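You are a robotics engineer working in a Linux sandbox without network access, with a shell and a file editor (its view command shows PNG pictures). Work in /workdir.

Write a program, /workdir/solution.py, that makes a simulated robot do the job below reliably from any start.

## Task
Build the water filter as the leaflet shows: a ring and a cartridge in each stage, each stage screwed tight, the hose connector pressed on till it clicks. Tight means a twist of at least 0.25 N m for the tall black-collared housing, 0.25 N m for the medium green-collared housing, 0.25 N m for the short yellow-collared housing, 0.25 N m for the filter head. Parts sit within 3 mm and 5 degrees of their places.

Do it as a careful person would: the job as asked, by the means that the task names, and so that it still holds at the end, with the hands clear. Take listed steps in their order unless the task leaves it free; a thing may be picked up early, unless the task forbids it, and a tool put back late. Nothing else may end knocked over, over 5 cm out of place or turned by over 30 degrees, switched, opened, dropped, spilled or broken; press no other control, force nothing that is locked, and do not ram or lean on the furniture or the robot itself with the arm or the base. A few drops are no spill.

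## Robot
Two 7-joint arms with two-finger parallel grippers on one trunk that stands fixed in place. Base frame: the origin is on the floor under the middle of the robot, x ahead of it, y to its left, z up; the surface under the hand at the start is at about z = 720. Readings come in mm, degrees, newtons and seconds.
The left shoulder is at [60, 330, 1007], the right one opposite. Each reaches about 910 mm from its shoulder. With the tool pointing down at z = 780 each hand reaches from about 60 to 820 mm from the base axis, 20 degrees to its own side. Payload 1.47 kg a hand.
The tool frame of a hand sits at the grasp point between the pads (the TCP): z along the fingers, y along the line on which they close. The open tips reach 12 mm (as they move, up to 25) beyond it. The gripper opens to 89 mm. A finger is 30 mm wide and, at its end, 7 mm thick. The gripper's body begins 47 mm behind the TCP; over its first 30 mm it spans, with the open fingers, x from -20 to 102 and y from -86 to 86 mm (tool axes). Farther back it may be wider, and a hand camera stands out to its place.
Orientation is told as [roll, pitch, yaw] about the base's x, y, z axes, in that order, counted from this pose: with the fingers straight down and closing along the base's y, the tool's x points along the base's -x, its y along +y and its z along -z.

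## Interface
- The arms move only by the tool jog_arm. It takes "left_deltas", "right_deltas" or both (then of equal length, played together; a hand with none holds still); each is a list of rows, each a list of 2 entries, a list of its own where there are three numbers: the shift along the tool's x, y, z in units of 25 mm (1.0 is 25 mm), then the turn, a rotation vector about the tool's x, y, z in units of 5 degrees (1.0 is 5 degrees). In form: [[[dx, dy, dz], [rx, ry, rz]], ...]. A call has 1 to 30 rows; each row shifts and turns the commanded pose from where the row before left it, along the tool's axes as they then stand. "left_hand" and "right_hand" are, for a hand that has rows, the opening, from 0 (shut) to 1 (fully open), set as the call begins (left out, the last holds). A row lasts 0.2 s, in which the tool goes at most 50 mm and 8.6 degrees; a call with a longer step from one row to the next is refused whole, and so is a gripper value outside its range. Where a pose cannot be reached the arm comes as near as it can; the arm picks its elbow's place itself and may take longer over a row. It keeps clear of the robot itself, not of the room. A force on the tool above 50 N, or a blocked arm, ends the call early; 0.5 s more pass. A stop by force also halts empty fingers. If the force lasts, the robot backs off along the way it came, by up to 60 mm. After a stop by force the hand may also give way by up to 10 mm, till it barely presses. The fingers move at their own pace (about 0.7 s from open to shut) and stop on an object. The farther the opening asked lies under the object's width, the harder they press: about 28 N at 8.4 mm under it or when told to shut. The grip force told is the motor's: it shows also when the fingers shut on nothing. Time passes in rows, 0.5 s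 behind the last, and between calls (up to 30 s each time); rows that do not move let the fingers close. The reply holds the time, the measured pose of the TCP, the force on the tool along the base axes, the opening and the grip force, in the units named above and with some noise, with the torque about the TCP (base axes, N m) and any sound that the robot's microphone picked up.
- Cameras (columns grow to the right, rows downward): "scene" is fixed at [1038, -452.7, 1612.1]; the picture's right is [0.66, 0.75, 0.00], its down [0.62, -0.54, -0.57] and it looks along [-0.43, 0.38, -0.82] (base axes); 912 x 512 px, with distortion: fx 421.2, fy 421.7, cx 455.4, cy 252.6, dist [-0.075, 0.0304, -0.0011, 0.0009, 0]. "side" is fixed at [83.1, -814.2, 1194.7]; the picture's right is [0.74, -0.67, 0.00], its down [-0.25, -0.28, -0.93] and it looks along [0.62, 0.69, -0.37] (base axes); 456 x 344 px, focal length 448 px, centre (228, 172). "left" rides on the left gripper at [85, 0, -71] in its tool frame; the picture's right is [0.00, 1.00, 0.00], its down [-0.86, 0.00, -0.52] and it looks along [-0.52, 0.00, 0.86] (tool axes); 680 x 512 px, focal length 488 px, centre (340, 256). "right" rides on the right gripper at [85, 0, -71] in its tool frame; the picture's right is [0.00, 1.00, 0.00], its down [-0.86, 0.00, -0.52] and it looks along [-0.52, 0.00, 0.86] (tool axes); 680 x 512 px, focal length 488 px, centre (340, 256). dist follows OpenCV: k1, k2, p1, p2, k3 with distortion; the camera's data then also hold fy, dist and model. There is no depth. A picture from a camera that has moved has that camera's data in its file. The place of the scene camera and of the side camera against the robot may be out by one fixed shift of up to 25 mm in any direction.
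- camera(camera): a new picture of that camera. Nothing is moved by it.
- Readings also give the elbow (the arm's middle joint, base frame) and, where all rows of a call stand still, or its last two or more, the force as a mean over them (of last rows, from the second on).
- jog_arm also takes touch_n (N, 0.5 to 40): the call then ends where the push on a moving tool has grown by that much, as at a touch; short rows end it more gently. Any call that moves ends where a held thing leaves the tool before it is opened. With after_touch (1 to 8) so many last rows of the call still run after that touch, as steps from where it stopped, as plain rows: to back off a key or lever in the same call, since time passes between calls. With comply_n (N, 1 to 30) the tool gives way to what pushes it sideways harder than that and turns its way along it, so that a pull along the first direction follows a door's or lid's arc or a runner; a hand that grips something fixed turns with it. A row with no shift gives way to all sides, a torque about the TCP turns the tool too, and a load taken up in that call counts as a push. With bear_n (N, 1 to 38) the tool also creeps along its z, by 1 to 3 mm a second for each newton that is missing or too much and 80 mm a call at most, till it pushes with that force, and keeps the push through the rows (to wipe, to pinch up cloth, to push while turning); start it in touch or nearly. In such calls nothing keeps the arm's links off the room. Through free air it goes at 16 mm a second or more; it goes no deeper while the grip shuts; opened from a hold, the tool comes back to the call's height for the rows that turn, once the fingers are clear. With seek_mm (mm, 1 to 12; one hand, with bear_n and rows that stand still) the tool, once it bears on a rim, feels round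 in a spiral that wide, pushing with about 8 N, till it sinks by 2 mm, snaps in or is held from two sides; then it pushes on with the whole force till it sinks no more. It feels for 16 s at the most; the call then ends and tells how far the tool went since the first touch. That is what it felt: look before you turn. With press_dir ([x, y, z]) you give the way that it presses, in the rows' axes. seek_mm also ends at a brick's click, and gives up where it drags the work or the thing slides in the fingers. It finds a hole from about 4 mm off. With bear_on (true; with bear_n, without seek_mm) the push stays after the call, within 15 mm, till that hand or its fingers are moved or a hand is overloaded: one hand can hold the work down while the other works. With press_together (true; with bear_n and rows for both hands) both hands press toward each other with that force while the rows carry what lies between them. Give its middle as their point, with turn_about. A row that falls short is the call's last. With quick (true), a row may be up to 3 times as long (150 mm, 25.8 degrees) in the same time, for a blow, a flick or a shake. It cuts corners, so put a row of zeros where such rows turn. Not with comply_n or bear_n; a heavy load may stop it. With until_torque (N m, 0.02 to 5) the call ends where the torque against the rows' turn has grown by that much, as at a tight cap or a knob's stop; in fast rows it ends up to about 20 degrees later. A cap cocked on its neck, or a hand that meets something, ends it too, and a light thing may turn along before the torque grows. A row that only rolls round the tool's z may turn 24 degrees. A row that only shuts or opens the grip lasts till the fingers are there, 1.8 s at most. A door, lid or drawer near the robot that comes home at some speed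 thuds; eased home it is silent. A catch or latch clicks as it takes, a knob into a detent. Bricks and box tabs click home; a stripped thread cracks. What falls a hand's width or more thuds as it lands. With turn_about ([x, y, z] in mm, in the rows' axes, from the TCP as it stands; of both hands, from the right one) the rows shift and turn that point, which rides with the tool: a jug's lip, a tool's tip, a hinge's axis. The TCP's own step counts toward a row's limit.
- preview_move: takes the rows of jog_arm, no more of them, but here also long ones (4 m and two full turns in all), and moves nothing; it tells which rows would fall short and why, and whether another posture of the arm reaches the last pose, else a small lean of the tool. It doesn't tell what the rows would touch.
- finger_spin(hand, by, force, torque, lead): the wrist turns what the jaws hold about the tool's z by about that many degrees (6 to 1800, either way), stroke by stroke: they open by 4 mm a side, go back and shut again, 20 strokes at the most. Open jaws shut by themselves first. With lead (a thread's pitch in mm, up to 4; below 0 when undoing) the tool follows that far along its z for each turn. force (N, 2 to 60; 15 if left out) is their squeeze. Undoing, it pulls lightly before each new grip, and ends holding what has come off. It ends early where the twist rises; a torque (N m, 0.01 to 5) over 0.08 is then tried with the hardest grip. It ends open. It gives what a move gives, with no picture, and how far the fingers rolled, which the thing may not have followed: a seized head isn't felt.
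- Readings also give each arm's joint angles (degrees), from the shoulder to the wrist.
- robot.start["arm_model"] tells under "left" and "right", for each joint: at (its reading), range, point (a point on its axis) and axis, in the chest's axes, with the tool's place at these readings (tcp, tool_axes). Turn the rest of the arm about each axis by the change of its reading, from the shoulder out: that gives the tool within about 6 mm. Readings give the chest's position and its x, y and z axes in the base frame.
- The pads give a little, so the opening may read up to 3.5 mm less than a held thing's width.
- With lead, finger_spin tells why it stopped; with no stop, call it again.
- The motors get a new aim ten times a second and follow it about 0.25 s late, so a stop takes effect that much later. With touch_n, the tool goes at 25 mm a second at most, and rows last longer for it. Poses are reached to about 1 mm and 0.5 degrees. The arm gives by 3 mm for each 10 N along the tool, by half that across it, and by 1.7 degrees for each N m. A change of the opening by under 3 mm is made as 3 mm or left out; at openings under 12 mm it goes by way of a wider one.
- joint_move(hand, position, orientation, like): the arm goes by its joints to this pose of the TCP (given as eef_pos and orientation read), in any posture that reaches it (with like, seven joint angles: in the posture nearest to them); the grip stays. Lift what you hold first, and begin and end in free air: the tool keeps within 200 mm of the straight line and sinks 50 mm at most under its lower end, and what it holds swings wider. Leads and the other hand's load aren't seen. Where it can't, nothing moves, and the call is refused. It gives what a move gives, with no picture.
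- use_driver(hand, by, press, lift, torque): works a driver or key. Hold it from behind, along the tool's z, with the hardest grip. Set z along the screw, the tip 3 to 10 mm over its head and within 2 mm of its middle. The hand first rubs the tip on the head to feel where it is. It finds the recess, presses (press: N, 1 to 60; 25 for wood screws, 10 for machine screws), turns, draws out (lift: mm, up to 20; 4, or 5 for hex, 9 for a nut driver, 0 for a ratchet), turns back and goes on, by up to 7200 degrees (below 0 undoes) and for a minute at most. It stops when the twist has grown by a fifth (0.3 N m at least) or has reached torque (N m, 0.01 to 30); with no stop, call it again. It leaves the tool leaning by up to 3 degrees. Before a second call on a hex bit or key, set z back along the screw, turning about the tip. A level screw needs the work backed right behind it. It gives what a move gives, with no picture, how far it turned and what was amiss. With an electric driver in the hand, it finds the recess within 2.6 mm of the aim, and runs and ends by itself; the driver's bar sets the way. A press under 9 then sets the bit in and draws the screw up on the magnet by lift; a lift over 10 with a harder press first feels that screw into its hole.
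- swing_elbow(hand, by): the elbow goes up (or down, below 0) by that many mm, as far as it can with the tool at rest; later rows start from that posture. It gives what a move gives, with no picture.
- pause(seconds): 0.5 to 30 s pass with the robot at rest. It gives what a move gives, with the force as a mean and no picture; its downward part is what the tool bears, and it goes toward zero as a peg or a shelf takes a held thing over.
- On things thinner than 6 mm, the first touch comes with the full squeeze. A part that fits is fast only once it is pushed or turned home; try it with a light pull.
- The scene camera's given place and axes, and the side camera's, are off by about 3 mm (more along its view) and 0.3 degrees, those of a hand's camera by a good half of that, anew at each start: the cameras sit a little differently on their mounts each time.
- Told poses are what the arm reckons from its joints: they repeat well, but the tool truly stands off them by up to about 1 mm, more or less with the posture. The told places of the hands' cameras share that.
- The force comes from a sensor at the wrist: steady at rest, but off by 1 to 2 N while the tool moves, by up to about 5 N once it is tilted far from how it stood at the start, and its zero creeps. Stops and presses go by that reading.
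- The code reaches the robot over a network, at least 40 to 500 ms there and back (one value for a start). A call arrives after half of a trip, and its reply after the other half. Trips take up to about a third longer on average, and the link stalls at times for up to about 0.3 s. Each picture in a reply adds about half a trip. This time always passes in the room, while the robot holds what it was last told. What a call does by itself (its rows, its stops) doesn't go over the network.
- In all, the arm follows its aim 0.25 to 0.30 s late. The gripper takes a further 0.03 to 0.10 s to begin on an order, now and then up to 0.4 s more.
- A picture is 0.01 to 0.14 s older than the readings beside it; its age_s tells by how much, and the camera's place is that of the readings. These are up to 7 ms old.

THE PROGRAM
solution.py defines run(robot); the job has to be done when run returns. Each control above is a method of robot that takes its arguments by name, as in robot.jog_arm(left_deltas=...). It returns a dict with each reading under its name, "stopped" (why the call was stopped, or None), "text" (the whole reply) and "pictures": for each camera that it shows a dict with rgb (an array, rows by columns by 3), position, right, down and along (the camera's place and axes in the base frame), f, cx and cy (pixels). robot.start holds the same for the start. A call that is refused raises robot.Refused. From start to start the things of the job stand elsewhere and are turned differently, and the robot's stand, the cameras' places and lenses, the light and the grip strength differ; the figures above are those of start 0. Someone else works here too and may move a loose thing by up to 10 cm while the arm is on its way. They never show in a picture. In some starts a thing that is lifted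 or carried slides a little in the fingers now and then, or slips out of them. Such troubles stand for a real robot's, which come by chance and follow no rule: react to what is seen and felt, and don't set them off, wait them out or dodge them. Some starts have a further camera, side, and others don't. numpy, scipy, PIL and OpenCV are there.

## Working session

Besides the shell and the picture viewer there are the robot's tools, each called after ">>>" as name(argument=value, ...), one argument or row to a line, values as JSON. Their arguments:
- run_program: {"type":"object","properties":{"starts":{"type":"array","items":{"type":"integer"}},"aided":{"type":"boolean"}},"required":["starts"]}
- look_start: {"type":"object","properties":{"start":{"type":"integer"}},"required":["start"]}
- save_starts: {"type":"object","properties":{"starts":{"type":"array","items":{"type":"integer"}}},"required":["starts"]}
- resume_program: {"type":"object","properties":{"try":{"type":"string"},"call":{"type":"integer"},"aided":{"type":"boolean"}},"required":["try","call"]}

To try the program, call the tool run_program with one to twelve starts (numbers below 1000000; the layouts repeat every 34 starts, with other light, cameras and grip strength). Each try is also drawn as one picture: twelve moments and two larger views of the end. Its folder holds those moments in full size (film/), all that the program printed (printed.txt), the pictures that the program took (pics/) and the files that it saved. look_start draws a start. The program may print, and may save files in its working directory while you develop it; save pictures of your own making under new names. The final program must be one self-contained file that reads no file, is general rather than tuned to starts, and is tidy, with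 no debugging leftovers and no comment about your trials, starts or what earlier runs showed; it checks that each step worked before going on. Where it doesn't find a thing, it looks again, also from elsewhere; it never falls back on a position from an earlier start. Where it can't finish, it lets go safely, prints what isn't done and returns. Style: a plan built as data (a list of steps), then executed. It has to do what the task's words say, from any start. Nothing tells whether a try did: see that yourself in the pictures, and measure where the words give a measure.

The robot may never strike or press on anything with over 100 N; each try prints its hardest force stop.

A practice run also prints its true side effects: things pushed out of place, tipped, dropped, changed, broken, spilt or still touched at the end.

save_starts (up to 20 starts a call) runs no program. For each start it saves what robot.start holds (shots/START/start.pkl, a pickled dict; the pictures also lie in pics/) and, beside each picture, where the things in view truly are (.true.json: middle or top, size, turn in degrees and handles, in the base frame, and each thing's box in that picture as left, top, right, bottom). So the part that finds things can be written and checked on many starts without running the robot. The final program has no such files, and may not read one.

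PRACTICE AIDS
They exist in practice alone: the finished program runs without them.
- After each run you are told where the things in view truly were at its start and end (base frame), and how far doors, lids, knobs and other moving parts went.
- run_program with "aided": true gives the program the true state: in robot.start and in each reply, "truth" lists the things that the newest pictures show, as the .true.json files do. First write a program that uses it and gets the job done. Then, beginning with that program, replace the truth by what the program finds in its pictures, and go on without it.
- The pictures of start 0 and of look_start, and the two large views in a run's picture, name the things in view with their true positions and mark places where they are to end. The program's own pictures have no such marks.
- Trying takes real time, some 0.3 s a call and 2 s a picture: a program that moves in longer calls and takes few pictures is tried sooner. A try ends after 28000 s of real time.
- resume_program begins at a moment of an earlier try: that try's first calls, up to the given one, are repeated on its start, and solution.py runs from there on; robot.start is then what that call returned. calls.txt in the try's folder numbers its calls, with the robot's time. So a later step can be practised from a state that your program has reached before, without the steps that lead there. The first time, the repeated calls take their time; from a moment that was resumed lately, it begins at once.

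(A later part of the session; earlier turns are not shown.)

```bash
cd /workdir; cat dev/e_room.py
```

```text
# ------------------------------------------------------- room and planning

FOOT_BULK = Shape("foot", ((0, 14, 0, 96), (14, 48, 0, 64), (48, 52, 0, 27.5), (52, 65, 0, 21.2)))
RAILS = Shape("rails", ((-8, 0, 0, 42),))
RING_OFFSET = 22.8
BOARD_TOP, RIM_TOP = TABLE + 10, TABLE + 17.5
BACKDROP = np.radians(36)


def bulk(part):
    """The part with all that sticks out of it."""
    return replace(part, shape=FOOT_BULK) if part.shape is FOOT else part


def clearance(points, parts):
    """How far the points stay from the parts, up to 50."""
    low, high = points.min(0) - 130, points.max(0) + 130
    return min([part.gap(points) for part in parts
                if (low < part.base).all() and (part.base < high).all()] + [50.0])


def box_points(low, high, spacing):
    counts = np.ceil(np.subtract(high, low) / spacing).astype(int) + 1
    indices = np.indices(counts).reshape(3, -1).T
    indices = indices[((indices == 0) | (indices == counts - 1)).any(1)]
    return low + indices / (counts - 1) * np.subtract(high, low)


@lru_cache
def hand_points(opening):
    """Points on the fingers, and points on the rest of the hand, in the tool frame."""
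    span = max(opening / 2 + 42, 62)
    fingers = [box_points(low, high, 8) for low, high in finger_boxes(opening)]
    rest = [box_points([-20, -span, -110], [20, span, -47], 14),
            box_points([20, -55, -110], [102, 55, -47], 14),
            box_points([-48, -60, -290], [48, 60, -110], 24)]
    for side in (-1, 1):
        corners = [[-18, side * (opening / 2 + 8), -47], [18, side * (opening / 2 + 30), -20]]
        rest.append(box_points(*np.sort(corners, 0), 12))
    return np.vstack(fingers), np.vstack(rest)


@dataclass(frozen=True, eq=False)
class Grasp:
    """A pose of the tool, the width of what it holds there, and how wide it opens for that.

    A part held from above can be fitted. Else it is stood up first, or laid where that can be done.
    """

    pos: np.ndarray
    rot: np.ndarray
    width: float
    opening: float
    from_above: bool = False
    cost: float = 0.0
    lays: bool = False

    def landing_axis(self, part):
        """The axis with which the part is set down."""
        if not self.lays:
            return UP
        return unit(at_height(part.axis if part.tilt < 135 else -self.rot[:, 2], 0))

    def likeness(self, pos, rot):
        """How nearly another pose puts the fingers at the same places: 0 to 1."""
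        apart = (length(pos - self.pos) + 20 * length(rot[:, 2] - self.rot[:, 2])
                 + self.opening / 2 * length(np.cross(rot[:, 1], self.rot[:, 1])))
        return max(1 - apart / 25, 0)


class Room:
    """What stands on the table, and where that leaves room for the hands.

    The strip in front of the parts is bare. Beside and behind them unknown things may stand.
    """

    def __init__(self, parts):
        self.loose, self.stack, self.misses, self.mirages = list(parts), [], [], []
        self.rails = [Part(RAILS, part.base) for part in parts if part.shape is RING]
        centres = np.array([part.centre for part in parts if part.shape is not CONNECTOR])
        self.front = min(part.centre[0] for part in parts) - 55
        self.sides = centres[:, 1].min() - 90, centres[:, 1].max() + 90
        self.back = max(self.depth(part) for part in parts)
        self.outposts = [part.centre[:2] for part in parts if part.shape is CONNECTOR]

    @staticmethod
    def depth(part):
        """Where the foot of a board would be that leans back and just touches the part."""
        x, _, z = part.outside(bulk(part).shape.hull).T
        return (x - (z - TABLE) * np.tan(BACKDROP)).max()

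    @property
    def skyline(self):
        """The height of the tallest loose part."""
        return max([part.outside(part.shape.hull)[:, 2].max() for part in self.loose] + [RIM_TOP])

    def others(self, part):
        return [other for other in self.loose + self.stack if other is not part]

    def update(self, old, new):
        self.loose = [part for part in self.loose if part is not old] + ([new] if new else [])

    def widen(self, part):
        """Notes that nothing unknown stands where this part surely is."""
        self.back = max(self.back, self.depth(part))
        if not self.sides[0] + 70 < part.centre[1] < self.sides[1] - 70:
            self.outposts.append(part.centre[:2])

    def gap(self, points, skip=None):
        """How far the points stay from the known things and all that may stick out of them."""
        return clearance(points, map(bulk, self.others(skip) + self.rails))

    def margin(self, points):
        """How far the points stay from where unknown things may stand."""
        x, y, z = points.T
        aside = np.min([np.maximum(self.sides[0] - y, y - self.sides[1])]
                       + [np.hypot(x - u, y - v) - 90 for u, v in self.outposts], axis=0)
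        beyond = np.maximum(x - self.back, aside)
        return np.maximum((z - TABLE) * np.sin(BACKDROP) - beyond * np.cos(BACKDROP), z - TABLE - 220).min()

    def headroom(self, points, top=RIM_TOP):
        """How far the points stay above the table, and above the board and the tray."""
        return (points[:, 2] - np.where(points[:, 0] < self.front, TABLE, top)).min()

    def risk(self, pos, rot, opening, part):
        """A cost for having the open hand round a part in this pose; infinite if it would hit."""
        fingers, rest = (points @ rot.T + pos for points in hand_points(round(opening)))
        floor, height = fingers[:, 2].min() - part.lowest, self.headroom(rest)
        if floor < (-1 if part.shape is RING else 2) or height < 6:
            return np.inf
        tips = fingers + 6 * UP if part.shape is RING else fingers
        near, wide = self.gap(tips, part), min(self.gap(rest, part), bulk(part).gap(rest))
        margins = self.margin(fingers), self.margin(rest)
        if wide < 4 or min(margins) < -25 or near < 1 and clearance(tips, self.others(part)) < 1:
            return np.inf
        lacks = (6 - near if near >= 1 else 12, 15 - wide, 15 - height, 1 - margins[0], 2 - margins[1],
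                 min(2 - self.headroom(fingers), 3), -self.headroom(fingers, BOARD_TOP))
        return (float(np.maximum(lacks, 0) @ (0.3, 0.1, 0.1, 0.4, 0.25, 0.3, 0.25))
                + sum(2.5 * miss.likeness(pos, rot) for miss in self.misses))

    def spots(self, arm, near):
        """Bare places in front, the nearest to a point first."""
        xs = np.arange(self.front - 45, max(self.front - 130, 360), -35)
        ys = np.arange(self.sides[0] + 90, self.sides[1] - 70, 30)
        spots = [np.array([x, y, TABLE]) for x, y in product(xs, ys)]
        spots = [spot for spot in spots if self.gap(circle(30, 8, 12) + spot) > 25
                 and 330 < length(at_height(arm.chain.shoulder, TABLE) - spot) < 600]
        return sorted(spots, key=lambda spot: length(spot - near))


def strain(arm, pos, rot):
    """A cost for the arm's posture at a pose; infinite out of reach, or close to the resting arm."""
    apart = length((pos - WRIST_TO_TCP * rot[:, 2] - arm.rest * [1, -1, 1])[:2])
    joints = arm.chain.posture(pos + 12 * heading(arm.outward(pos)), rot)
    if joints is None or abs(joints[6]) > 160 or apart < 220:
        return np.inf
    _, _, _, elbow, forearm, wrist, roll = joints
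    return (abs(forearm) / 150 + max(abs(wrist - 70) - 35, 0) / 40 + max(20 - wrist, 0) / 8
            + max(elbow - 145, 0) / 10 + abs(roll + 120 * arm.chain.roll_sign) / 400
            + max(abs(roll) - 130, 0) / 60 + max(300 - apart, 0) / 50)


def top_grasps(part):
    """Grasps along the part's axis."""
    height, width = part.shape.hold
    axis = part.axis if part.tilt > 8 else UP
    base = at_height(part.base, TABLE) if part.shape is FOOT else part.base
    pos = base + height * part.axis + tip_reach(width) * axis
    for yaw, slack in product(range(0, 360, 10) if part.tilt < 40 else (), (16, 9)):
        yield Grasp(pos, swing(UP, axis) @ downward(yaw), width, width + slack, True, (16 - slack) / 14)


def wall_grasps(ring):
    """Grasps of a ring's wall.

    A level one is best taken between the rails that it lies on. A leaning one is taken
    where it is highest, or with the hand leaning too.
    """
    width, leaning = RING.hold[1], ring.tilt > 4
    axis = ring.axis * np.sign(ring.axis[2]) if leaning else UP
    tilt, downhill = angle(axis, UP), heading(bearing(axis))
    leans = [0] * (tilt < 30) + [min(tilt, 50)] * leaning
    for lean, yaw, side in product(leans, range(0, 360, 10), (1, -1)):
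        rot = turn(np.cross(UP, downhill), lean) @ downward(yaw)
        outward = unit(side * rot[:, 1] - side * (rot[:, 1] @ axis) * axis)
        depth = 2 + 10 * abs(rot[:, 0] @ axis)
        pos = ring.centre + RING_OFFSET * outward + (depth - tip_reach(width)) * rot[:, 2]
        cost = 1.5 if lean else 3 * (1 + outward @ downhill) if leaning else 0.8 * abs(outward[0])
        if cost < 2:
            yield Grasp(pos, rot, width, width + 9, True, cost)


def side_grasps(part, rot):
    """Grasps with the given tool axes that close across the part, or on its two ends."""
    shape = part.shape
    if abs(rot[:, 1] @ part.axis) > 0.9:
        for x, depth in product((0, -8, 8), (3, 7)):
            pos = part.centre - rot @ [x, 0, tip_reach(shape.height) - depth]
            yield Grasp(pos, rot, shape.height, shape.height + 11, cost=1.5 - depth / 14)
        return
    heights = np.arange(0.5, shape.height)
    radii = np.array([max((r for low, high, _, r in shape.sizes if low < z < high), default=0) for z in heights])
    for radius in {round(r) for r in radii if 10 < r < 30}:
        zone = np.abs(radii - radius) < 1.1
        width = 2 * radii[zone].max()
        closed = hand_points(round(width + 2))[0]
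        for height, x, depth in product(np.percentile(heights[zone], (20, 50, 80)), (0, -9, 9), (3.5, 8)):
            pos = part.at(height) - rot @ [x, 0, tip_reach(width) - depth]
            sideways, _, deep = ((part.at(heights[:, None]) - pos) @ rot).T
            between = (np.abs(sideways) < 15) & (deep < tip_reach(width))
            touching = heights[zone & (np.abs(sideways) < 14) & (deep < tip_reach(width) - 2)]
            if (len(touching) >= 6 and radii[between].max() <= width / 2
                    and bulk(part).gap(closed @ rot.T + pos) > 0):
                lever = abs(touching.mean() - 0.5 * shape.height) * np.sin(np.radians(part.tilt))
                cost = max(16 - len(touching), 0) / 8 + (8 - depth) / 10 + lever / 30
                yield Grasp(pos, rot, width, width + 12, cost=cost)


def side_axes(part):
    """Tool axes from which the part might be taken other than along its axis."""
    approaches = [-UP] + [turn(heading(yaw), lean) @ -UP
                          for lean, yaw in product((10, 20, 30, 40, 55), range(0, 360, 15))]
    if part.lying:
        approaches += [turn(np.cross(UP, part.axis), -lean) @ -part.axis for lean in (30, 35, 40, 50, 55, 60, 90)]
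    for z in approaches:
        if 8 < angle(z, part.axis) < 172:
            pairs = [(unit(np.cross(part.axis, z)), z)]
            if part.shape.height < 52 and abs(z @ part.axis) < 0.1:
                pairs.append((part.axis, unit(z - (z @ part.axis) * part.axis)))
            for (y, along), sign in product(pairs, (1, -1)):
                yield np.column_stack([np.cross(sign * y, along), sign * y, along])


def turned(part, grasp, axis):
    """The held part and the tool's pose when the part is set down at the origin with that axis."""
    held, rot = part.seen_from(grasp.pos, grasp.rot), swing(part.axis, axis) @ grasp.rot
    goal = resting(part.shape, axis, TABLE)
    return goal, goal.base - rot @ held.base, rot


def hand_heights(pos, rot, opening):
    """How far the fingers and the rest of the hand are above the table."""
    return [(points @ rot[2]).min() + pos[2] - TABLE for points in hand_points(round(opening))]


def landing_risk(part, grasp):
    """A cost for how near the hand comes to the table when it sets the part down."""
    fingers, rest = hand_heights(*turned(part, grasp, grasp.landing_axis(part))[1:], grasp.opening)
    if fingers < 1.5 or rest < 8:
        return np.inf
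    return max(18 - rest, 0) / 8 + max(5 - fingers, 0) / 3 + (part.shape in CARTRIDGES and fingers < SOCKET + 2)


def best_top_grasp(room, arm, part):
    options = [replace(grasp, cost=grasp.cost + room.risk(grasp.pos, grasp.rot, grasp.opening, part))
               for grasp in (wall_grasps if part.shape is RING else top_grasps)(part)]
    best = None
    for grasp in sorted(options, key=lambda grasp: grasp.cost):
        if grasp.cost < (best.cost if best else np.inf):
            cost = (grasp.cost + strain(arm, grasp.pos - 40 * grasp.rot[:, 2], grasp.rot)
                    + length(rotvec(arm.rot.T @ grasp.rot)) / 200)
            if cost < (best.cost if best else np.inf):
                best = replace(grasp, cost=cost)
    return best


def best_side_grasp(room, arm, part, lays):
    """The best grasp after which the part can be stood up, or laid down."""
    best, limit = None, 12.0
    options = [(angle(rot[:, 2], -UP) / 25 + length(rotvec(arm.rot.T @ rot)) / 300, rot) for rot in side_axes(part)]
    for cost, rot in sorted(options, key=lambda option: option[0]):
        landing = swing(part.axis, Grasp(part.centre, rot, 0, 0, lays=lays).landing_axis(part)) @ rot
        if cost > limit or angle(landing[:, 2], -UP) > 62:
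            continue
        cost += strain(arm, part.centre - 25 * rot[:, 2], rot)
        for grasp in side_grasps(part, rot) if cost < limit else ():
            grasp = replace(grasp, lays=lays)
            total = cost + grasp.cost + landing_risk(part, grasp)
            if total < limit:
                total += room.risk(grasp.pos, rot, grasp.opening, part)
            if total < limit:
                best, limit = replace(grasp, cost=total), total
    return best


def uprighting_cost(room, arm, part):
    """A cost for taking a lying part from its top's side, to stand it up."""
    y = unit(np.cross(UP, part.axis))
    rot = turn(y, 30) @ downward(bearing(-part.axis))
    risk = room.risk(part.centre - 22 * rot[:, 2], rot, 2 * part.shape.radius + 12, part)
    return min(risk + strain(arm, part.centre - 110 * rot[:, 2], rot), 20)


def landings(room, arm, part, grasp, axis):
    """Ways to set the grasped part down in front, best first: the part there, and the tool's pose."""
    goal, pos, rot = turned(part, grasp, axis)
    fingers, rest = hand_heights(pos, rot, grasp.opening)
    lift, options = max(2.5 - fingers, 6.5 - rest, 0) * UP, []
    for (rank, spot), yaw in product(enumerate(room.spots(arm, part.centre)[:24]), range(-180, 180, 20)):
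        spin, shift = turn(UP, yaw), at_height(spot, 0)
        placed, pose = goal.moved(shift, spin), (shift + lift + spin @ pos, spin @ rot)
        cost = rank / 12 + abs(yaw) / 300 + room.risk(*pose, grasp.opening, placed)
        if cost < np.inf:
            cost += strain(arm, pose[0] - 25 * pose[1][:, 2], pose[1])
            cost += uprighting_cost(room, arm, placed) if grasp.lays else 0
            options.append((cost, goal.moved(shift + lift, spin), *pose))
    return [option[1:] for option in sorted(options, key=lambda option: option[0]) if option[0] < np.inf]


def choose_grasp(room, arm, part):
    """The grasp that leads soonest to having the part in the hand from above, or None."""
    grasp = best_top_grasp(room, arm, part)
    if grasp or part.shape is RING:
        return grasp
    grasp = best_side_grasp(room, arm, part, False) if part.tilt < 135 else None
    if part.tilt < 45 or grasp and (grasp.cost < 5.5 or part.centre[0] < room.front):
        return grasp
    return best_side_grasp(room, arm, part, True) or grasp
```

```bash
cd /workdir; cat dev/f_hands.py
```

```text
# ------------------------------------------------- looking, taking, leaving

PARTS_AREA, WHOLE_TABLE = ((470, 900), (-440, 500)), ((260, 950), (-560, 600))
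SURVEY_HEIGHT = 1070.0
CONFIRMED, ALIGNED = 0.4, 0.42


def around(point, reach):
    return tuple((middle - reach, middle + reach) for middle in point[:2])


def centred(held):
    """A part in the tool frame, as the closing fingers square it up between them."""
    return replace(held, base=held.base * [1, 0, 1], axis=unit(held.axis * [1, 0, 1]))


class Worker:
    """Finds the parts, takes them up and sets them down, with one arm at a time."""

    def __init__(self, robot):
        self.link = Link(robot)
        self.arms = Arm(self.link, "left"), Arm(self.link, "right")
        self.room = self.grasp = self.held = None
        self.surveys = 0

    # ---- moving about

    def park(self):
        """Takes the arm to its side, and brings its elbow back up if that has wandered."""
        arm = self.arm
        pose = arm.rest, arm.facing(arm.rest)
        try:
            self.travel(*pose, 8.0)
        except Trouble:
            arm.shift(at_height(arm.pos, max(arm.pos[2], SURVEY_HEIGHT)), arm.rot)
            arm.repose(*pose)
        log("  park", arm.read("joint angles") - arm.chain.posture(*pose))  # DBG
        if np.abs(arm.read("joint angles") - arm.chain.posture(*pose)).max() > 20:
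            arm.repose(*pose)

    def use(self, arm):
        """Goes on with this arm, after taking the other one out of its way."""
        if arm is not self.arm:
            self.park()
            self.arm = arm

    def raised(self, pos, rot, floor):
        """The lowest place over pos where the hand and its load are clear of things and of the floor."""
        cloud = np.vstack(hand_points(round(self.arm.opening)))[::2]
        if self.held:
            cloud = np.vstack([cloud, self.held.outside(self.held.shape.hull)])
        cloud = cloud @ rot.T + pos
        rise = max(floor + 10 - cloud[:, 2].min(), 0)
        while self.room.gap(cloud + rise * UP) < 12 or self.room.margin(cloud + rise * UP) < 0:
            rise += 6
        return pos + rise * UP

    def travel(self, pos, rot, within=3.0, opening=None):
        """Goes to a pose, rising over whatever stands on the way and no higher."""
        arm = self.arm
        poses = [arm.aim] + [(arm.within_reach(*pose), pose[1]) for pose in arm.line(pos, rot, 30.0, 8.0)]
        heights, rows = np.array([place[2] for place, _ in poses]), np.arange(len(poses))
        for row in rows[1:-1] if self.room else ():
            clear = self.raised(*poses[row], self.room.skyline)[2]
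            if clear > poses[row][0][2]:
                heights = np.maximum(heights, clear - 20 * np.maximum(abs(rows - row) - 2, 0))

        def climb(place, axes, height):
            steps = int(np.ceil((height - place[2]) / 25))
            return [(at_height(place, z), axes) for z in np.linspace(place[2], height, max(steps, 0) + 1)]

        over = [(at_height(place, height), axes) for (place, axes), height in zip(poses, heights)]
        path = climb(*poses[0], heights[0])[1:] + over[1:] + climb(pos, rot, heights[-1])[:0:-1]
        arm.follow([(arm.within_reach(*pose), pose[1]) for pose in path] + [(pos, rot)], opening)
        arm.reach(pos, rot, within)

    # ---- looking

    def picture(self):
        arm = self.arm
        reply = self.link.robot.camera(camera=arm.side)
        note(reply, arm)  # DBG
        return Picture(reply["pictures"][arm.side], arm.pos, arm.rot, arm.opening, arm.camera_error)

    def view(self, pos, rot, opening=None):
        """A picture from a pose, or from as near to it as is free and in reach."""
        for _ in range(2):
            pos = self.raised(self.arm.within_reach(pos, rot), rot, self.room.skyline)
        self.travel(pos, rot, 8.0, opening)
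        return self.picture()

    def views(self, pos, rot, opening=None):
        """Two pictures of what the fingers would reach in a pose: from aside, then from behind."""
        aside = min((pos + rot @ [0, y, -95] for y in (55, -55)),
                    key=lambda place: length(place - self.arm.chain.shoulder))
        return [self.view(aside, rot, opening), self.view(pos - 70 * rot[:, 2], rot)]

    def survey(self, pictures=()):
        """Looks over the table for all parts that are not built in; each time from other places."""
        rows = ((500.0, 340.0), (590.0, 400.0))[self.surveys % 2] if self.surveys else (540.0,)
        pictures, shapes, room = list(pictures), list(KIT), self.room
        for arm in sorted(self.arms, key=lambda arm: arm is not self.arm):
            self.use(arm)
            for x, y in product(rows, (0.0, 150.0, 300.0)):
                pos = np.array([x, 30 + arm.sign * (70 + y), SURVEY_HEIGHT])
                self.travel(pos, arm.facing(pos, 20 * arm.sign), 8.0, FULL_OPENING)
                pictures.append(self.picture())
        self.surveys += 1
        if room:
            checked = [fit(part, pictures, FREE, 3.0) for part in room.loose]
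            room.loose = [part for part in checked if doubted(part, room.mirages).score > CONFIRMED]
            known = room.stack + room.loose
            for part in known:
                if part.shape in shapes:
                    shapes.remove(part.shape)
            parts = identify(shapes, pictures, WHOLE_TABLE, known, room.mirages)
            room.loose += parts
        else:
            parts = identify(shapes, pictures, PARTS_AREA)
            if len(parts) <= len(shapes) / 2:
                raise Trouble("the parts are not to be seen")
            self.room = Room(parts)
        log("survey", len(parts), "of", len(shapes), *[brief(p) for p in parts if room or p.score < 0.5 or p.tilt > 10 or off(p) > 5])  # DBG

    def find(self, shape):
        """The nearest loose part of a shape."""
        if not self.room or all(part.shape is not shape for part in self.room.loose):
            self.survey()
        parts = [part for part in self.room.loose if part.shape is shape]
        if not parts:
            raise Trouble(f"the {shape.name} is not to be seen")
        return min(parts, key=lambda part: length(part.centre[:2]))

    def recognise(self, part, pictures, known_as=None):
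        """A part as all the pictures show it near its supposed place, or None."""
        others = [other for other in self.room.others(known_as or part)
                  if length(other.centre - part.centre) < 130]
        seen = align(part, pictures, FREE, 6.0, others)
        if seen.score < 0.72:
            seen = likeliest([seen] + [align(guess, pictures, FREE, 10.0, others) for guess in leanings(part)])
        scores = [align(seen, [picture], LEVEL, 0.8, others).score for picture in pictures]
        log("  seen", brief(seen), "%.2f %.2f" % tuple(scores), "moved %.1f" % length(seen.centre - part.centre))  # DBG
        if part.shape is RING and colour_match(seen, pictures, others=others)[0] < 0.5:
            return None
        return seen if seen.score > ALIGNED + 0.08 and min(scores) > ALIGNED else None

    def search(self, part):
        """Looks round the place where a part was supposed to be, then over the whole table."""
        room, pictures = self.room, []
        for y in (-50, 50):
            pos = at_height(part.centre, TABLE + 240) + turn(UP, self.arm.outward(part.centre)) @ [-65, y, 0]
            pictures.append(self.view(pos, self.arm.facing(pos, -35), FULL_OPENING))
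        found = identify([part.shape], pictures, WHOLE_TABLE, room.others(part), room.mirages)
        log("  search", *[brief(p) for p in found])  # DBG
        if found and found[0].score > CONFIRMED:
            room.update(part, found[0])
            if length((found[0].centre - part.centre)[:2]) < 100:
                room.widen(found[0])
        else:
            room.update(part, None)
            self.survey(pictures)

    # ---- taking

    @property
    def holding(self):
        return self.held is not None and self.arm.opening > self.grasp.width - 5

    def plan_grasp(self, part):
        """Goes on with an arm that can take the part and returns its grasp; else with the nearer one."""
        arms = sorted(self.arms, key=lambda arm: length(part.centre - arm.chain.shoulder))
        for arm in arms:
            if grasp := choose_grasp(self.room, arm, part):
                self.use(arm)
                return grasp
        self.use(arms[0])
        return None

    @contextmanager
    def trying(self, grasp):
        """If what follows goes wrong, poses like that of this grasp are avoided from then on."""
        try:
            yield
        except Trouble:
            self.room.misses.append(grasp)
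            raise

    def locate(self, shape):
        """Finds a part and looks at it from near by. Returns it and the way to take it, or None for that."""
        supposed = self.find(shape)
        if grasp := self.plan_grasp(supposed):
            with self.trying(grasp):
                part = self.recognise(supposed, self.views(grasp.pos, grasp.rot, grasp.opening))
            if part:
                self.room.update(supposed, part)
                self.room.widen(part)
                return part, choose_grasp(self.room, self.arm, part)
            self.room.mirages.append(supposed)
        self.search(supposed)
        return supposed, None

    def approach(self, part, grasp):
        """Brings the open fingers just short of a part. Returns whether it is still there."""
        arm, along = self.arm, grasp.rot[:, 2]
        log("  grasp", self.arm.side, "top" if grasp.from_above else "side", "cost %.1f lean %.0f w %.0f" % (grasp.cost, angle(grasp.rot[:, 2], -UP), grasp.width), "lays" * grasp.lays)  # DBG
        self.travel(self.raised(grasp.pos - 60 * along, grasp.rot, TABLE), grasp.rot, opening=grasp.opening)
        if arm.shift(grasp.pos - 28 * along, step=5.0, touch=6.0):
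            raise Trouble(f"the hand met something over the {part.shape.name}")
        arm.reach(grasp.pos - 28 * along, grasp.rot, 0.5)
        last = align(part, [self.picture()], LEVEL, 3.0, self.room.others(part))
        log("  last", brief(last), "moved %.1f" % length(last.centre - part.centre))  # DBG
        if last.score > ALIGNED and length(last.centre - part.centre) < 2.5:
            return True
        arm.shift(grasp.pos - 70 * along)
        return False

    def straddle(self, part, grasp):
        """Takes the open fingers down round a part, narrowing them if one lands on a rim beside it.

        For a ring the tips are set on what it lies on, or it would be squeezed out under them.
        """
        arm, along = self.arm, grasp.rot[:, 2]
        if not arm.shift(grasp.pos - 5 * along, step=3.0, touch=4.0):
            arm.shift(grasp.pos, step=1.0, touch=3.0)
        if 2.0 < (grasp.pos - arm.pos) @ along < 8.0 and part.shape is not RING:
            log("  narrowing, short %.1f" % ((grasp.pos - arm.pos) @ along))  # DBG
            arm.shift(arm.aim[0] - 2 * along, opening=grasp.width + 4)
            arm.shift(grasp.pos, grasp.rot, step=1.0, touch=3.0)
        if (grasp.pos - arm.pos) @ along > 2.5:
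            log("  short %.1f" % ((grasp.pos - arm.pos) @ along))  # DBG
            raise Trouble(f"the fingers met something on their way to the {part.shape.name}")
        if part.shape is RING:
            arm.shift(arm.aim[0] + 3 * along, step=1.0)

    def pinch(self, part, grasp):
        """Closes the fingers on a part."""
        arm = self.arm
        arm.grip(grasp.width - 10)
        log("  grip w %.1f of %.1f short %.1f" % (arm.opening, grasp.width, (grasp.pos - arm.pos) @ grasp.rot[:, 2]), arm.force)  # DBG
        if not -4.5 < arm.opening - grasp.width < 3.0:
            arm.grip(grasp.opening)
            raise Trouble(f"the fingers did not close on the {part.shape.name}")
        held = part.seen_from(arm.pos, arm.rot)
        if part.shape is RING and held.axis[2] > 0:
            held = replace(held, base=held.top, axis=-held.axis)
        elif part.shape is not RING and abs(held.axis[1]) < 0.5:
            held = centred(held)
        self.grasp, self.held = grasp, held
        self.room.update(part, None)

    def seize(self, shape):
        """Closes the fingers on a part where it stands."""
        for _ in range(4):
            part, grasp = self.locate(shape)
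            with self.trying(grasp):
                if grasp and self.approach(part, grasp):
                    self.straddle(part, grasp)
                    self.pinch(part, grasp)
                    return
        raise Trouble(f"the fingers can't be brought to the {shape.name}")

    def take(self, shape):
        """Picks a part up."""
        self.seize(shape)
        self.arm.shift(self.arm.aim[0] + 28 * UP, step=7.0)
        self.check_hold(self.picture())

    def check_hold(self, picture):
        """Notes how the part sits in the fingers, where it may have slid or swung."""
        shape = self.held.shape
        if not self.holding:
            raise Trouble(f"the {shape.name} has slipped out of the fingers")
        expected = self.held.moved(picture.pos, picture.rot)
        seen = align(expected, [picture], FREE, 3.0)
        if seen.score < 0.62:
            pads = UP * (tip_reach(self.grasp.width) - 2 if shape is RING else 16)
            guesses = [self.held.moved(pads - turn([0, 1, 0], lean) @ pads, turn([0, 1, 0], lean))
                       for lean in (0, -12, 12, -25, 25)]
            if shape is RING:
                squared = swing(self.held.axis, -UP)
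                guesses.append(self.held.moved(pads - squared @ pads, squared))
            fits = [align(guess.moved(picture.pos - slide * UP, picture.rot), [picture], FREE, 5.0)
                    for guess, slide in product(guesses, (0, 6))]
            seen = likeliest([seen] + fits)
        log("  hold", brief(seen), "exp", brief(expected), "d", picture.rot.T @ (seen.centre - expected.centre), "ang %.1f" % angle(seen.axis, expected.axis))  # DBG
        if seen.score < ALIGNED:
            raise Trouble(f"the {shape.name} is not to be seen in the fingers")
        self.held = seen.seen_from(picture.pos, picture.rot)

    def fetch(self, shape):
        """Takes a part from above, after standing it up in front if it can't be taken so where it is."""
        for _ in range(10):
            if not self.holding:
                self.take(shape)
            elif self.grasp.from_above:
                return
            else:
                self.set_down()
        raise Trouble(f"the {shape.name} could not be stood up")

    # ---- leaving

    def pose_for(self, goal, rot):
        """The tool's pose, with axes near rot, that puts the held part at the goal."""
        axis = rot @ self.held.axis
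        if goal.shape is not RING or angle(axis, goal.axis) > 6:
            rot = swing(axis, goal.axis) @ rot
        return goal.base - rot @ self.held.base, rot

    def height_over(self, goal):
        """How far the held part is above the goal."""
        if not self.holding:
            raise Trouble(f"the {goal.shape.name} has slipped out of the fingers")
        return self.held.moved(self.arm.pos, self.arm.rot).centre[2] - goal.centre[2]

    def lower(self, goal, rot, beyond, slow=12.0):
        """Lowers the held part, slowly at the end, till it touches or is beyond the goal."""
        arm = self.arm
        pos, rot = self.pose_for(goal, rot)
        if not arm.shift(pos + slow * UP, rot, step=4.0, touch=4.0):
            arm.reach(pos + slow * UP, rot, 0.3)
            arm.shift(pos - beyond * UP, rot, step=1.5, touch=5.0)
        log("  lower", arm.pos - pos, "F", arm.force)  # DBG

    def let_go(self):
        """Opens the fingers and draws them back. The part counts as loose. Returns it."""
        arm = self.arm
        part, self.held = self.held.moved(arm.pos, arm.rot), None
        self.room.update(None, part)
        arm.grip(self.grasp.opening)
        arm.shift(arm.aim[0] - 45 * arm.rot[:, 2], step=12.0)
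        return part

    def set_down(self):
        """Sets the held part down on the table in front: as was planned, else as it hangs."""
        arm, room = self.arm, self.room
        part = self.held.moved(arm.pos, arm.rot)
        grasp = replace(self.grasp, pos=arm.pos, rot=arm.rot)
        options = (landings(room, arm, part, grasp, grasp.landing_axis(part))
                   or landings(room, arm, part, grasp, part.axis))
        if not options:
            raise Trouble(f"there is no place to set the {part.shape.name} down")
        goal, pos, rot = next((option for option in options[:30] if
                               arm.can_follow(arm.line(option[1] + 70 * UP, option[2], 40.0, 12.0))), options[0])
        log("  set down at", goal.centre, goal.axis, "lean %.0f" % angle(rot[:, 2], -UP))  # DBG
        with self.trying(replace(grasp, pos=pos, rot=rot)):
            self.travel(pos + 26 * UP, rot)
            self.check_hold(self.picture())
            self.lower(goal, rot, 14.0)
            if self.height_over(goal) > 6:
                raise Trouble(f"something is in the way of the {part.shape.name}")
        self.let_go()

    def slide(self, place):
        """Slides the held part over the table, bearing half of its weight.

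        The fingers grip it anew so that one of them is behind it, or it would roll out between them.
        """
        arm, pos = self.arm, self.arm.aim[0]
        part = self.held.moved(arm.pos, arm.rot)
        way = at_height(place - part.base, 0)
        if length(way) < 15:
            return
        rot = min((downward(bearing(way) + side) for side in (90, -90)),
                  key=lambda rot: strain(arm, pos, rot) + strain(arm, pos + way, rot))
        arm.grip(self.grasp.width + 24)
        arm.move(pos, rot, 1.0)
        free, self.held = arm.force, centred(part.seen_from(arm.pos, arm.rot))
        arm.grip(self.grasp.width - 10)
        arm.bear(free - 9 * UP)
        log("  bears", arm.force - free, arm.pos - pos)  # DBG
        stopped = arm.shift(arm.aim[0] + way, step=5.0, touch=30.0)
        log("  slid", way, arm.pos, arm.force - free, arm.read("ft_torque"), arm.read("joint angles"), stopped)  # DBG
        if stopped or not self.holding:
            raise Trouble(f"the {part.shape.name} does not slide along")
        arm.shift(at_height(arm.aim[0], pos[2]), step=2.0)
```

```bash
cd /workdir; cat dev/g_plan.py dev/z_dbg.py dev/z_stress.py
```

```text
# ---------------------------------------------------------------- building

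TIGHT, TIGHT_ENOUGH = 0.5, 0.38
HARDEST_PRESS = 46.0
# Heights on the head: where the connector sits, and where the spigot ends.
SPIGOT_FOOT, SPIGOT_TOP = 29.0, HEAD.height


def tower(parts):
    """Parts that stand on one axis, as one part."""
    shape = parts[0].shape
    for part in parts[1:]:
        shape = shape.topped(part.shape, part.base[2] - parts[0].base[2])
    return Part(shape, parts[0].base)


class Builder(Worker):
    """The steps of the leaflet."""

    @property
    def crown(self):
        """The uppermost body of the filter, and the ring and the cartridge on it."""
        stack = self.room.stack
        return stack[max(i for i, part in enumerate(stack) if part.shape not in (RING, *CARTRIDGES)):]

    def seat(self, shape):
        """Where a part belongs on the filter as far as it is built."""
        body = self.crown[0]
        if shape is CONNECTOR:
            return Part(shape, body.at(SPIGOT_FOOT))
        depth = SHOULDER if shape is RING else SOCKET if shape in CARTRIDGES else THREAD_START
        return Part(shape, body.top - depth * UP)

    def track(self, pictures, others=()):
        """Notes where the pictures show the filter. Returns whether they show it."""
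        crown = tower(self.crown)
        seen = align(crown, pictures, LEVEL, 5.0, others)
        log("  track %.2f" % seen.score, (seen.base - crown.base)[:2], brief(replace(self.crown[0], base=seen.base)))  # DBG
        if seen.score > ALIGNED:
            self.room.stack = [part.moved(seen.base - crown.base, np.eye(3)) for part in self.room.stack]
        return seen.score > ALIGNED

    def search_filter(self):
        """Looks from farther off for the filter, when it is not where it stood."""
        whole, pictures = tower(self.room.stack), []
        rot = self.arm.facing(whole.base)
        for y in (-90, 90):
            pictures.append(self.view(whole.top + rot @ [-30, y, -170], rot))
        stance = replace(whole, base=whole.base * UP)
        fits = [fit(guess, pictures, LEVEL, 5.0) for guess in sweep([stance], pictures, around(whole.base, 140), 6)]
        seen = likeliest([stance] + fits)
        log("  search filter %.2f" % seen.score, seen.base)  # DBG
        if seen.score < CONFIRMED / 2:
            raise Trouble("the filter is not to be seen")
        self.room.stack = [part.moved(seen.base - whole.base, np.eye(3)) for part in self.room.stack]

    def hover(self, shape):
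        """Carries the held part over its seat, seeing both in one picture. Returns the tool's axes."""
        arm = self.arm
        for _ in range(3):
            top = tower(self.room.stack).top
            rot = arm.facing(top)
            pos, rot = self.pose_for(Part(shape, top + 16 * UP), rot)
            picture = self.view(pos + rot @ [-40, 0, 0], rot)
            self.check_hold(picture)
            if self.track([picture], [self.held.moved(picture.pos, picture.rot)]):
                pos, rot = self.pose_for(self.seat(shape), rot)
                arm.move(at_height(pos, arm.aim[0][2]), rot, 1.5, step=12.0)
                return rot
            self.search_filter()
        raise Trouble("the filter is not to be seen from near by")

    def insert(self, shape, rim):
        """Lowers the held part past a rim that stands so high over its seat, feeling round if it catches."""
        arm, rot = self.arm, self.hover(shape)
        free, past = arm.force, max(rim - 5, 2.5)
        for aside in (np.zeros(3), *(1.2 * heading(yaw) for yaw in (0, 180, 90, 270))):
            goal = self.seat(shape).moved(aside, np.eye(3))
            self.lower(goal, rot, 5.0, max(rim + 4, 10))
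            if self.height_over(goal) > past:
                arm.bear(free + 8 * UP)
                arm.bear(free)
                log("  eased %.1f" % self.height_over(goal))  # DBG
            if self.height_over(goal) <= past:
                return
        raise Trouble(f"the {shape.name} caught on the rim")

    def examine(self, part):
        """Looks at a part just left on the filter. Builds it in if it is seated, else returns it as seen."""
        top = at_height(self.crown[0].base, max(part.top[2], self.crown[0].top[2]))
        pictures = self.views(top, self.arm.facing(top), 60.0)
        seen = self.recognise(self.seat(part.shape), pictures, part) or self.recognise(part, pictures)
        self.track(pictures, [seen or part])
        seat = self.seat(part.shape)
        log("  seat off", seen and seen.centre - seat.centre)  # DBG
        if seen and length((seen.centre - seat.centre) * [1, 1, 0.8]) < 2.6 and seen.tilt < 4.5:
            self.room.update(part, None)
            self.room.stack.append(seat)
            self.track(pictures)
            return None
        self.room.update(part, seen or part)
        return seen or part

    # ---- the steps

    def set_out(self, shape):
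        """Slides the foot, which is too heavy to lift, to the front, where both arms reach it from above."""
        foot = self.find(shape)
        spot = np.array([np.clip(self.room.front - 105, 385, 460), np.clip(foot.base[1], -20, 70), TABLE])
        if length(foot.base - spot) > 25:
            self.seize(shape)
            self.slide([spot[0], self.arm.pos[1], TABLE])
            self.slide(spot)
            foot = self.let_go()
        self.room.update(foot, None)
        self.room.stack = [Part(shape, at_height(foot.base, TABLE))]

    def calibrate(self, shape):
        """Learns how each camera sits on its hand, by looking at the foot from all round."""
        for arm in sorted(self.arms, key=lambda arm: arm is not self.arm):
            self.use(arm)
            foot = self.room.stack[0]
            pictures = [self.view(foot.top + height * UP, arm.facing(foot.top, offset), FULL_OPENING)
                        for offset, height in ((-40, 60), (-110, 140), (175, 60), (105, 140), (35, 60))]
            if not self.track(pictures[-1:]):
                self.search_filter()
                raise Trouble(f"the {shape.name} has moved")
            arm.camera_error = mount_error(self.room.stack[0], pictures)
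            log("  camera", arm.camera_error)  # DBG
            self.track(pictures)

    def settle_ring(self):
        """Pushes a ring down that hangs on the uppermost neck. Returns whether one lies on its shoulder."""
        arm, opening = self.arm, 47.0
        for _ in range(2):
            for ring in self.room.loose:
                if ring.shape is RING and length((ring.base - self.crown[0].base)[:2]) < 4.5:
                    pos = self.seat(RING).top + tip_reach(opening) * UP
                    rot = min((downward(bearing(ring.axis) + side) for side in (90, -90)),
                              key=lambda rot: strain(arm, pos, rot))
                    self.travel(pos + 22 * UP, rot, 0.5, opening)
                    arm.shift(pos, step=1.5, touch=5.0)
                    arm.shift(pos + 60 * UP, step=12.0)
                    self.examine(ring)
        return self.room.stack[-1].shape is RING

    def lay(self, shape):
        """Drops a ring round the uppermost neck."""
        if not self.holding and self.settle_ring():
            return
        self.fetch(shape)
        rot = self.hover(shape)
        self.lower(Part(shape, self.crown[0].top + 1.0 * UP), rot, 0.0)
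        self.grasp = replace(self.grasp, opening=16.0)
        self.examine(self.let_go())
        if not self.settle_ring():
            raise Trouble("the ring does not lie on its shoulder")

    def put(self, shape):
        """Sets a cartridge into the uppermost socket, or a collar onto the uppermost neck."""
        if self.room.stack[-1].shape is shape:
            return
        self.fetch(shape)
        self.insert(shape, SOCKET if shape in CARTRIDGES else THREAD_START)
        if self.examine(self.let_go()):
            raise Trouble(f"the {shape.name} does not sit in its place")

    def tighten(self, press):
        """Turns the gripped part slowly while pressing the filter down. Returns the twist that it takes."""
        arm, twists = self.arm, [0.0]
        free_force, free_twist = arm.force, arm.twist
        arm.grip(0.0)
        while arm.wrist_room(1) > 30 and twists[-1] < 0.12:
            arm.bear(free_force + press * UP)
            stopped = arm.roll(min(arm.wrist_room(1) - 25, 84), 3.0, PITCH, until_torque=0.12)
            arm.bear(free_force + press * UP)
            log("    slow J7 %.1f z %.1f twist %.2f" % (arm.read("joint angles")[6], arm.pos[2], arm.twist - free_twist), arm.force, bool(stopped))  # DBG
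            for count in range(16 if stopped else 0):
                arm.roll(min(max((TIGHT - twists[-1]) * 6, 1 + count / 3), 2.5), 1.0)
                twists.append(arm.twist - free_twist)
                if min(twists[-2:]) > TIGHT - 0.08 or twists[-1] > TIGHT + 0.1 or count > 2 and twists[-1] < 0.12:
                    break
        log("    twists", " ".join("%.2f" % t for t in twists), arm.force, "z %.1f" % arm.pos[2])  # DBG
        arm.bear(free_force)
        return max(map(min, twists, twists[1:] + twists[-1:]))

    def look_down_on(self, part):
        """The uppermost part as it is seen from above."""
        top = part.top
        pictures = self.views(top, self.arm.facing(top), 60.0)
        seen = self.recognise(part, pictures, self.room.stack[-1])
        if not seen or seen.tilt > 5:
            self.search_filter()
            raise Trouble(f"the {part.shape.name} is not where it was")
        return seen

    def screw(self, shape):
        """Screws the uppermost part down, stroke by stroke, and checks that it went all the way."""
        arm, (height, width) = self.arm, shape.hold
        part, travel = self.room.stack[-1], THREAD_END - THREAD_START
        seen = self.look_down_on(part)
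        log("  yaws", yaws())  # DBG
        down = np.clip(part.base[2] - seen.base[2] - 2, 0, travel)
        pos = at_height(seen.top, part.base[2] - down + height + tip_reach(width))
        lowest = part.base[2] - travel + height + tip_reach(width) - 3
        self.travel(pos + 35 * UP, arm.facing(pos), 0.5, width + 9)
        if arm.shift(pos + UP, step=4.0, touch=4.0):
            raise Trouble(f"the fingers met the {shape.name} too early")
        quick, twist = (0 if down > 1 else 3), 0.0
        for _ in range(7):
            arm.roll(8 - arm.wrist_room(-1), 23.0)
            arm.reach(pos, downward(bearing(-arm.rot[:, 0])), 0.4)
            if quick:
                arm.grip(0.0)
                stopped = arm.roll(min(arm.wrist_room(1), 330), 11.8, PITCH, 5.0, until_torque=0.2)
                quick = 0 if stopped else quick - 1
                log("    quick J7 %.1f z %.1f w %.1f twist %.2f" % (arm.read("joint angles")[6], arm.pos[2], arm.opening, arm.twist), arm.force, bool(stopped))  # DBG
            else:
                arm.shift(at_height(pos, lowest), step=1.5, touch=4.0)
                twist = self.tighten(12.0 if shape is HEAD else 20.0)
            if abs(arm.opening - width) > 4:
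                raise Trouble(f"the fingers lost the {shape.name}")
            pos = at_height(pos, arm.pos[2] + 0.5)
            arm.grip(width + 9)
            arm.shift(pos)
            if twist > TIGHT_ENOUGH:
                break
        arm.shift(pos + 45 * UP, step=12.0)
        home = replace(part, base=part.base - travel * UP)
        seen = self.look_down_on(home)
        log("  screwed twist %.2f" % twist, seen.base - home.base, yaws())  # DBG
        if twist < TIGHT_ENOUGH or seen.base[2] - home.base[2] > 3.0:
            raise Trouble(f"the {shape.name} is not screwed down tight")
        self.room.stack[-1] = home

    def press(self, shape):
        """Presses the connector onto the spigot till it clicks."""
        self.fetch(shape)
        arm = self.arm
        free, self.link.heard = arm.force, ""
        self.insert(shape, SPIGOT_TOP - SPIGOT_FOOT)
        for _ in range(30):
            push = arm.force - free
            if "snap" in self.link.heard or push[2] > HARDEST_PRESS:
                break
            step = np.clip((HARDEST_PRESS - push[2]) / 4, 1.0, 3.0)
            arm.shift(arm.aim[0] + at_height(push * GIVE, -step), step=1.5, touch=30.0)
            log("    press %.1f" % self.height_over(self.seat(shape)), arm.force - free, self.link.heard)  # DBG
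        arm.bear(free)
        if "snap" not in self.link.heard and self.height_over(self.seat(shape)) > 1.5:
            raise Trouble(f"the {shape.name} did not click")
        if self.examine(self.let_go()):
            raise Trouble(f"the {shape.name} does not sit in its place")

    # ---- troubles

    def get_ready(self):
        for arm in self.arms:
            arm.repose(arm.rest, arm.facing(arm.rest))

    def recover(self, keep):
        """Frees the hand after a trouble. With keep, a part held from above stays in it."""
        arm = self.arm
        arm.jog([STILL] * 3)
        if self.held and self.held.shape is FOOT:
            self.let_go()
        elif self.holding:
            arm.shift(arm.aim[0] + 25 * UP, step=8.0)
            if not (keep and self.grasp.from_above):
                self.set_down()
        elif self.held:
            lost, self.held = self.held.moved(arm.pos, arm.rot), None
            arm.shift(arm.aim[0] + 30 * UP, step=12.0)
            self.room.update(None, lost)
            if self.room.stack and length((lost.base - self.crown[0].base)[:2]) < 20:
                self.examine(lost)
            else:
                self.search(lost)
        else:
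            if arm.read("finger_force") > 5:
                arm.grip(arm.opening + 12)
            arm.shift(arm.aim[0] - 50 * arm.rot[:, 2], step=12.0)

    def withdraw(self):
        """Lowers what is still held till it rests, lets go of it and takes the arm aside."""
        try:
            if self.holding:
                self.arm.shift(at_height(self.arm.pos, TABLE + 15), step=4.0, touch=4.0)
                self.let_go()
            self.park()
        except Trouble as trouble:
            print(f"while withdrawing: {trouble}")


def stage(cartridge, cover):
    return [(Builder.lay, RING), (Builder.put, cartridge), (Builder.put, cover), (Builder.screw, cover)]


PLAN = [
    (Builder.set_out, FOOT),
    (Builder.calibrate, FOOT),
    *stage(CARBON, TALL),
    *stage(ZEOLITE, MEDIUM),
    *stage(FELT, SHORT),
    *stage(MESH, HEAD),
    (Builder.press, CONNECTOR),
]


def attempt(builder, action, shape):
    """Tries a step a few times. Returns whether it worked."""
    for keep in (True, True, False, True, False):
        try:
            log("STEP", action.__name__, shape.name)  # DBG
            action(builder, shape)
            return True
        except Trouble as trouble:
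            print(f"{action.__name__} {shape.name}: {trouble}")
        try:
            builder.recover(keep)
        except Trouble as trouble:
            print(f"while recovering: {trouble}")
    return False


def run(robot):
    builder = Builder(robot)
    start_log(builder)  # DBG
    builder.get_ready()
    left = list(PLAN)
    while left and attempt(builder, *left[0]):
        left.pop(0)
    builder.withdraw()
    if left:
        print("Not done:", ", ".join(f"{action.__name__} {shape.name}" for action, shape in left))
    else:
        print("The filter is built.")
    end_log()  # DBG


import pickle, time
np.set_printoptions(precision=1, suppress=True, linewidth=200)
DBG = {"truth": [], "pics": [], "lines": []}
NAMES = {'filter foot': FOOT, 'tall black-collared housing': TALL, 'medium green-collared housing': MEDIUM, 'short yellow-collared housing': SHORT, 'filter head': HEAD, 'sealing ring': RING, 'carbon cartridge': CARBON, 'zeolite cartridge': ZEOLITE, 'felt cartridge': FELT, 'mesh cartridge': MESH, 'hose connector': CONNECTOR}
def start_log(builder):
    DBG["b"] = builder; DBG["n"] = 0
    call = builder.link.call
    def counted(control, **a):
        DBG["n"] += 1
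        r = call(control, **a)
        x = extras(r)
        if x and not (a.get("touch_n") or a.get("until_torque")) or "sound" in x or "heard" in x: log("   !", control, x)
        return r
    builder.link.call = counted
def extras(r):
    x = {k: v for k, v in r.items() if k not in ('text', 'pictures', 'truth', 'chest position', 'chest axes', 'time_s') and not k.startswith(('left_', 'right_', 'stopped in')) and 'allow' not in k and v is not None}
    return str(x)[:260] if x else ''
def note(reply, arm):
    DBG["n"] += 1
    DBG["truth"] = reply.get("truth") or []
    p = {k: v for k, v in reply["pictures"][arm.side].items() if k != "rgb"}
    b = DBG["b"]
    pack = lambda q: q and (q.shape.name, q.base, q.axis)
    p.update(n=DBG["n"], side=arm.side, pos=arm.pos, rot=arm.rot, opening=arm.opening, error=arm.camera_error, truth=DBG["truth"], held=pack(b.held),
             loose=[pack(q) for q in b.room.loose] if b.room else [], stack=[pack(q) for q in b.room.stack] if b.room else [])
    DBG["pics"].append(p)
def true_of(part):
    ts = [t for t in DBG["truth"] if NAMES.get(t["name"]) is part.shape]
    return min(ts, key=lambda t: length(t["centre"] - part.centre)) if ts else None
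def off(part):
    t = true_of(part)
    return length(part.centre - t["centre"]) if t else 0
def brief(part):
    t = true_of(part)
    s = "%s %s t%.0f s%.2f" % (part.shape.name[:4], part.centre.round().astype(int), part.tilt, part.score)
    return s + (" err%s T%.0f" % (part.centre - t["centre"], t["tilt"]) if t else "")
def log(*a):
    DBG["lines"].append(" ".join(["%4d %4.0f" % (DBG["n"], DBG["b"].link.readings["time_s"])] + [str(x) for x in a]))
    print(DBG["lines"][-1])
def end_log():
    pickle.dump(DBG["pics"], open("data.pkl", "wb"))
    print(" " * 2500)
def yaws():
    return [(t["name"][:4], t["yaw"]) for t in DBG["truth"] if NAMES.get(t["name"]) in (FOOT, TALL, MEDIUM, SHORT, HEAD) and length((t["centre"] - DBG["b"].room.stack[0].base)[:2]) < 10]
import random
_hover, DROPPED = Builder.hover, set()
def _stress_hover(self, shape):
    rnd = DBG.setdefault("rnd", random.Random(int(self.link.robot.start["left_eef_pos"][0] * 10)))
    key = len(self.room.stack)
    if key not in DROPPED:
        DROPPED.add(key)
        if rnd.random() < 0.35:
            arm = self.arm
            top = tower(self.room.stack).top
            pos, rot = self.pose_for(Part(shape, top + 16 * UP), arm.facing(top))
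            target, t = pos + rot @ [-40, 0, 0], rnd.uniform(0.25, 1.0)
            self.view(at_height(arm.pos * (1 - t) + target * t, max(target[2], arm.pos[2])), rot)
            log("  DROP", shape.name, self.held.moved(arm.pos, arm.rot).centre.round(), "tower", top.round())
            arm.grip(self.grasp.opening + 4)
            arm.grip(0.0)
            raise Trouble("test drop")
    return _hover(self, shape)
Builder.hover = _stress_hover
```

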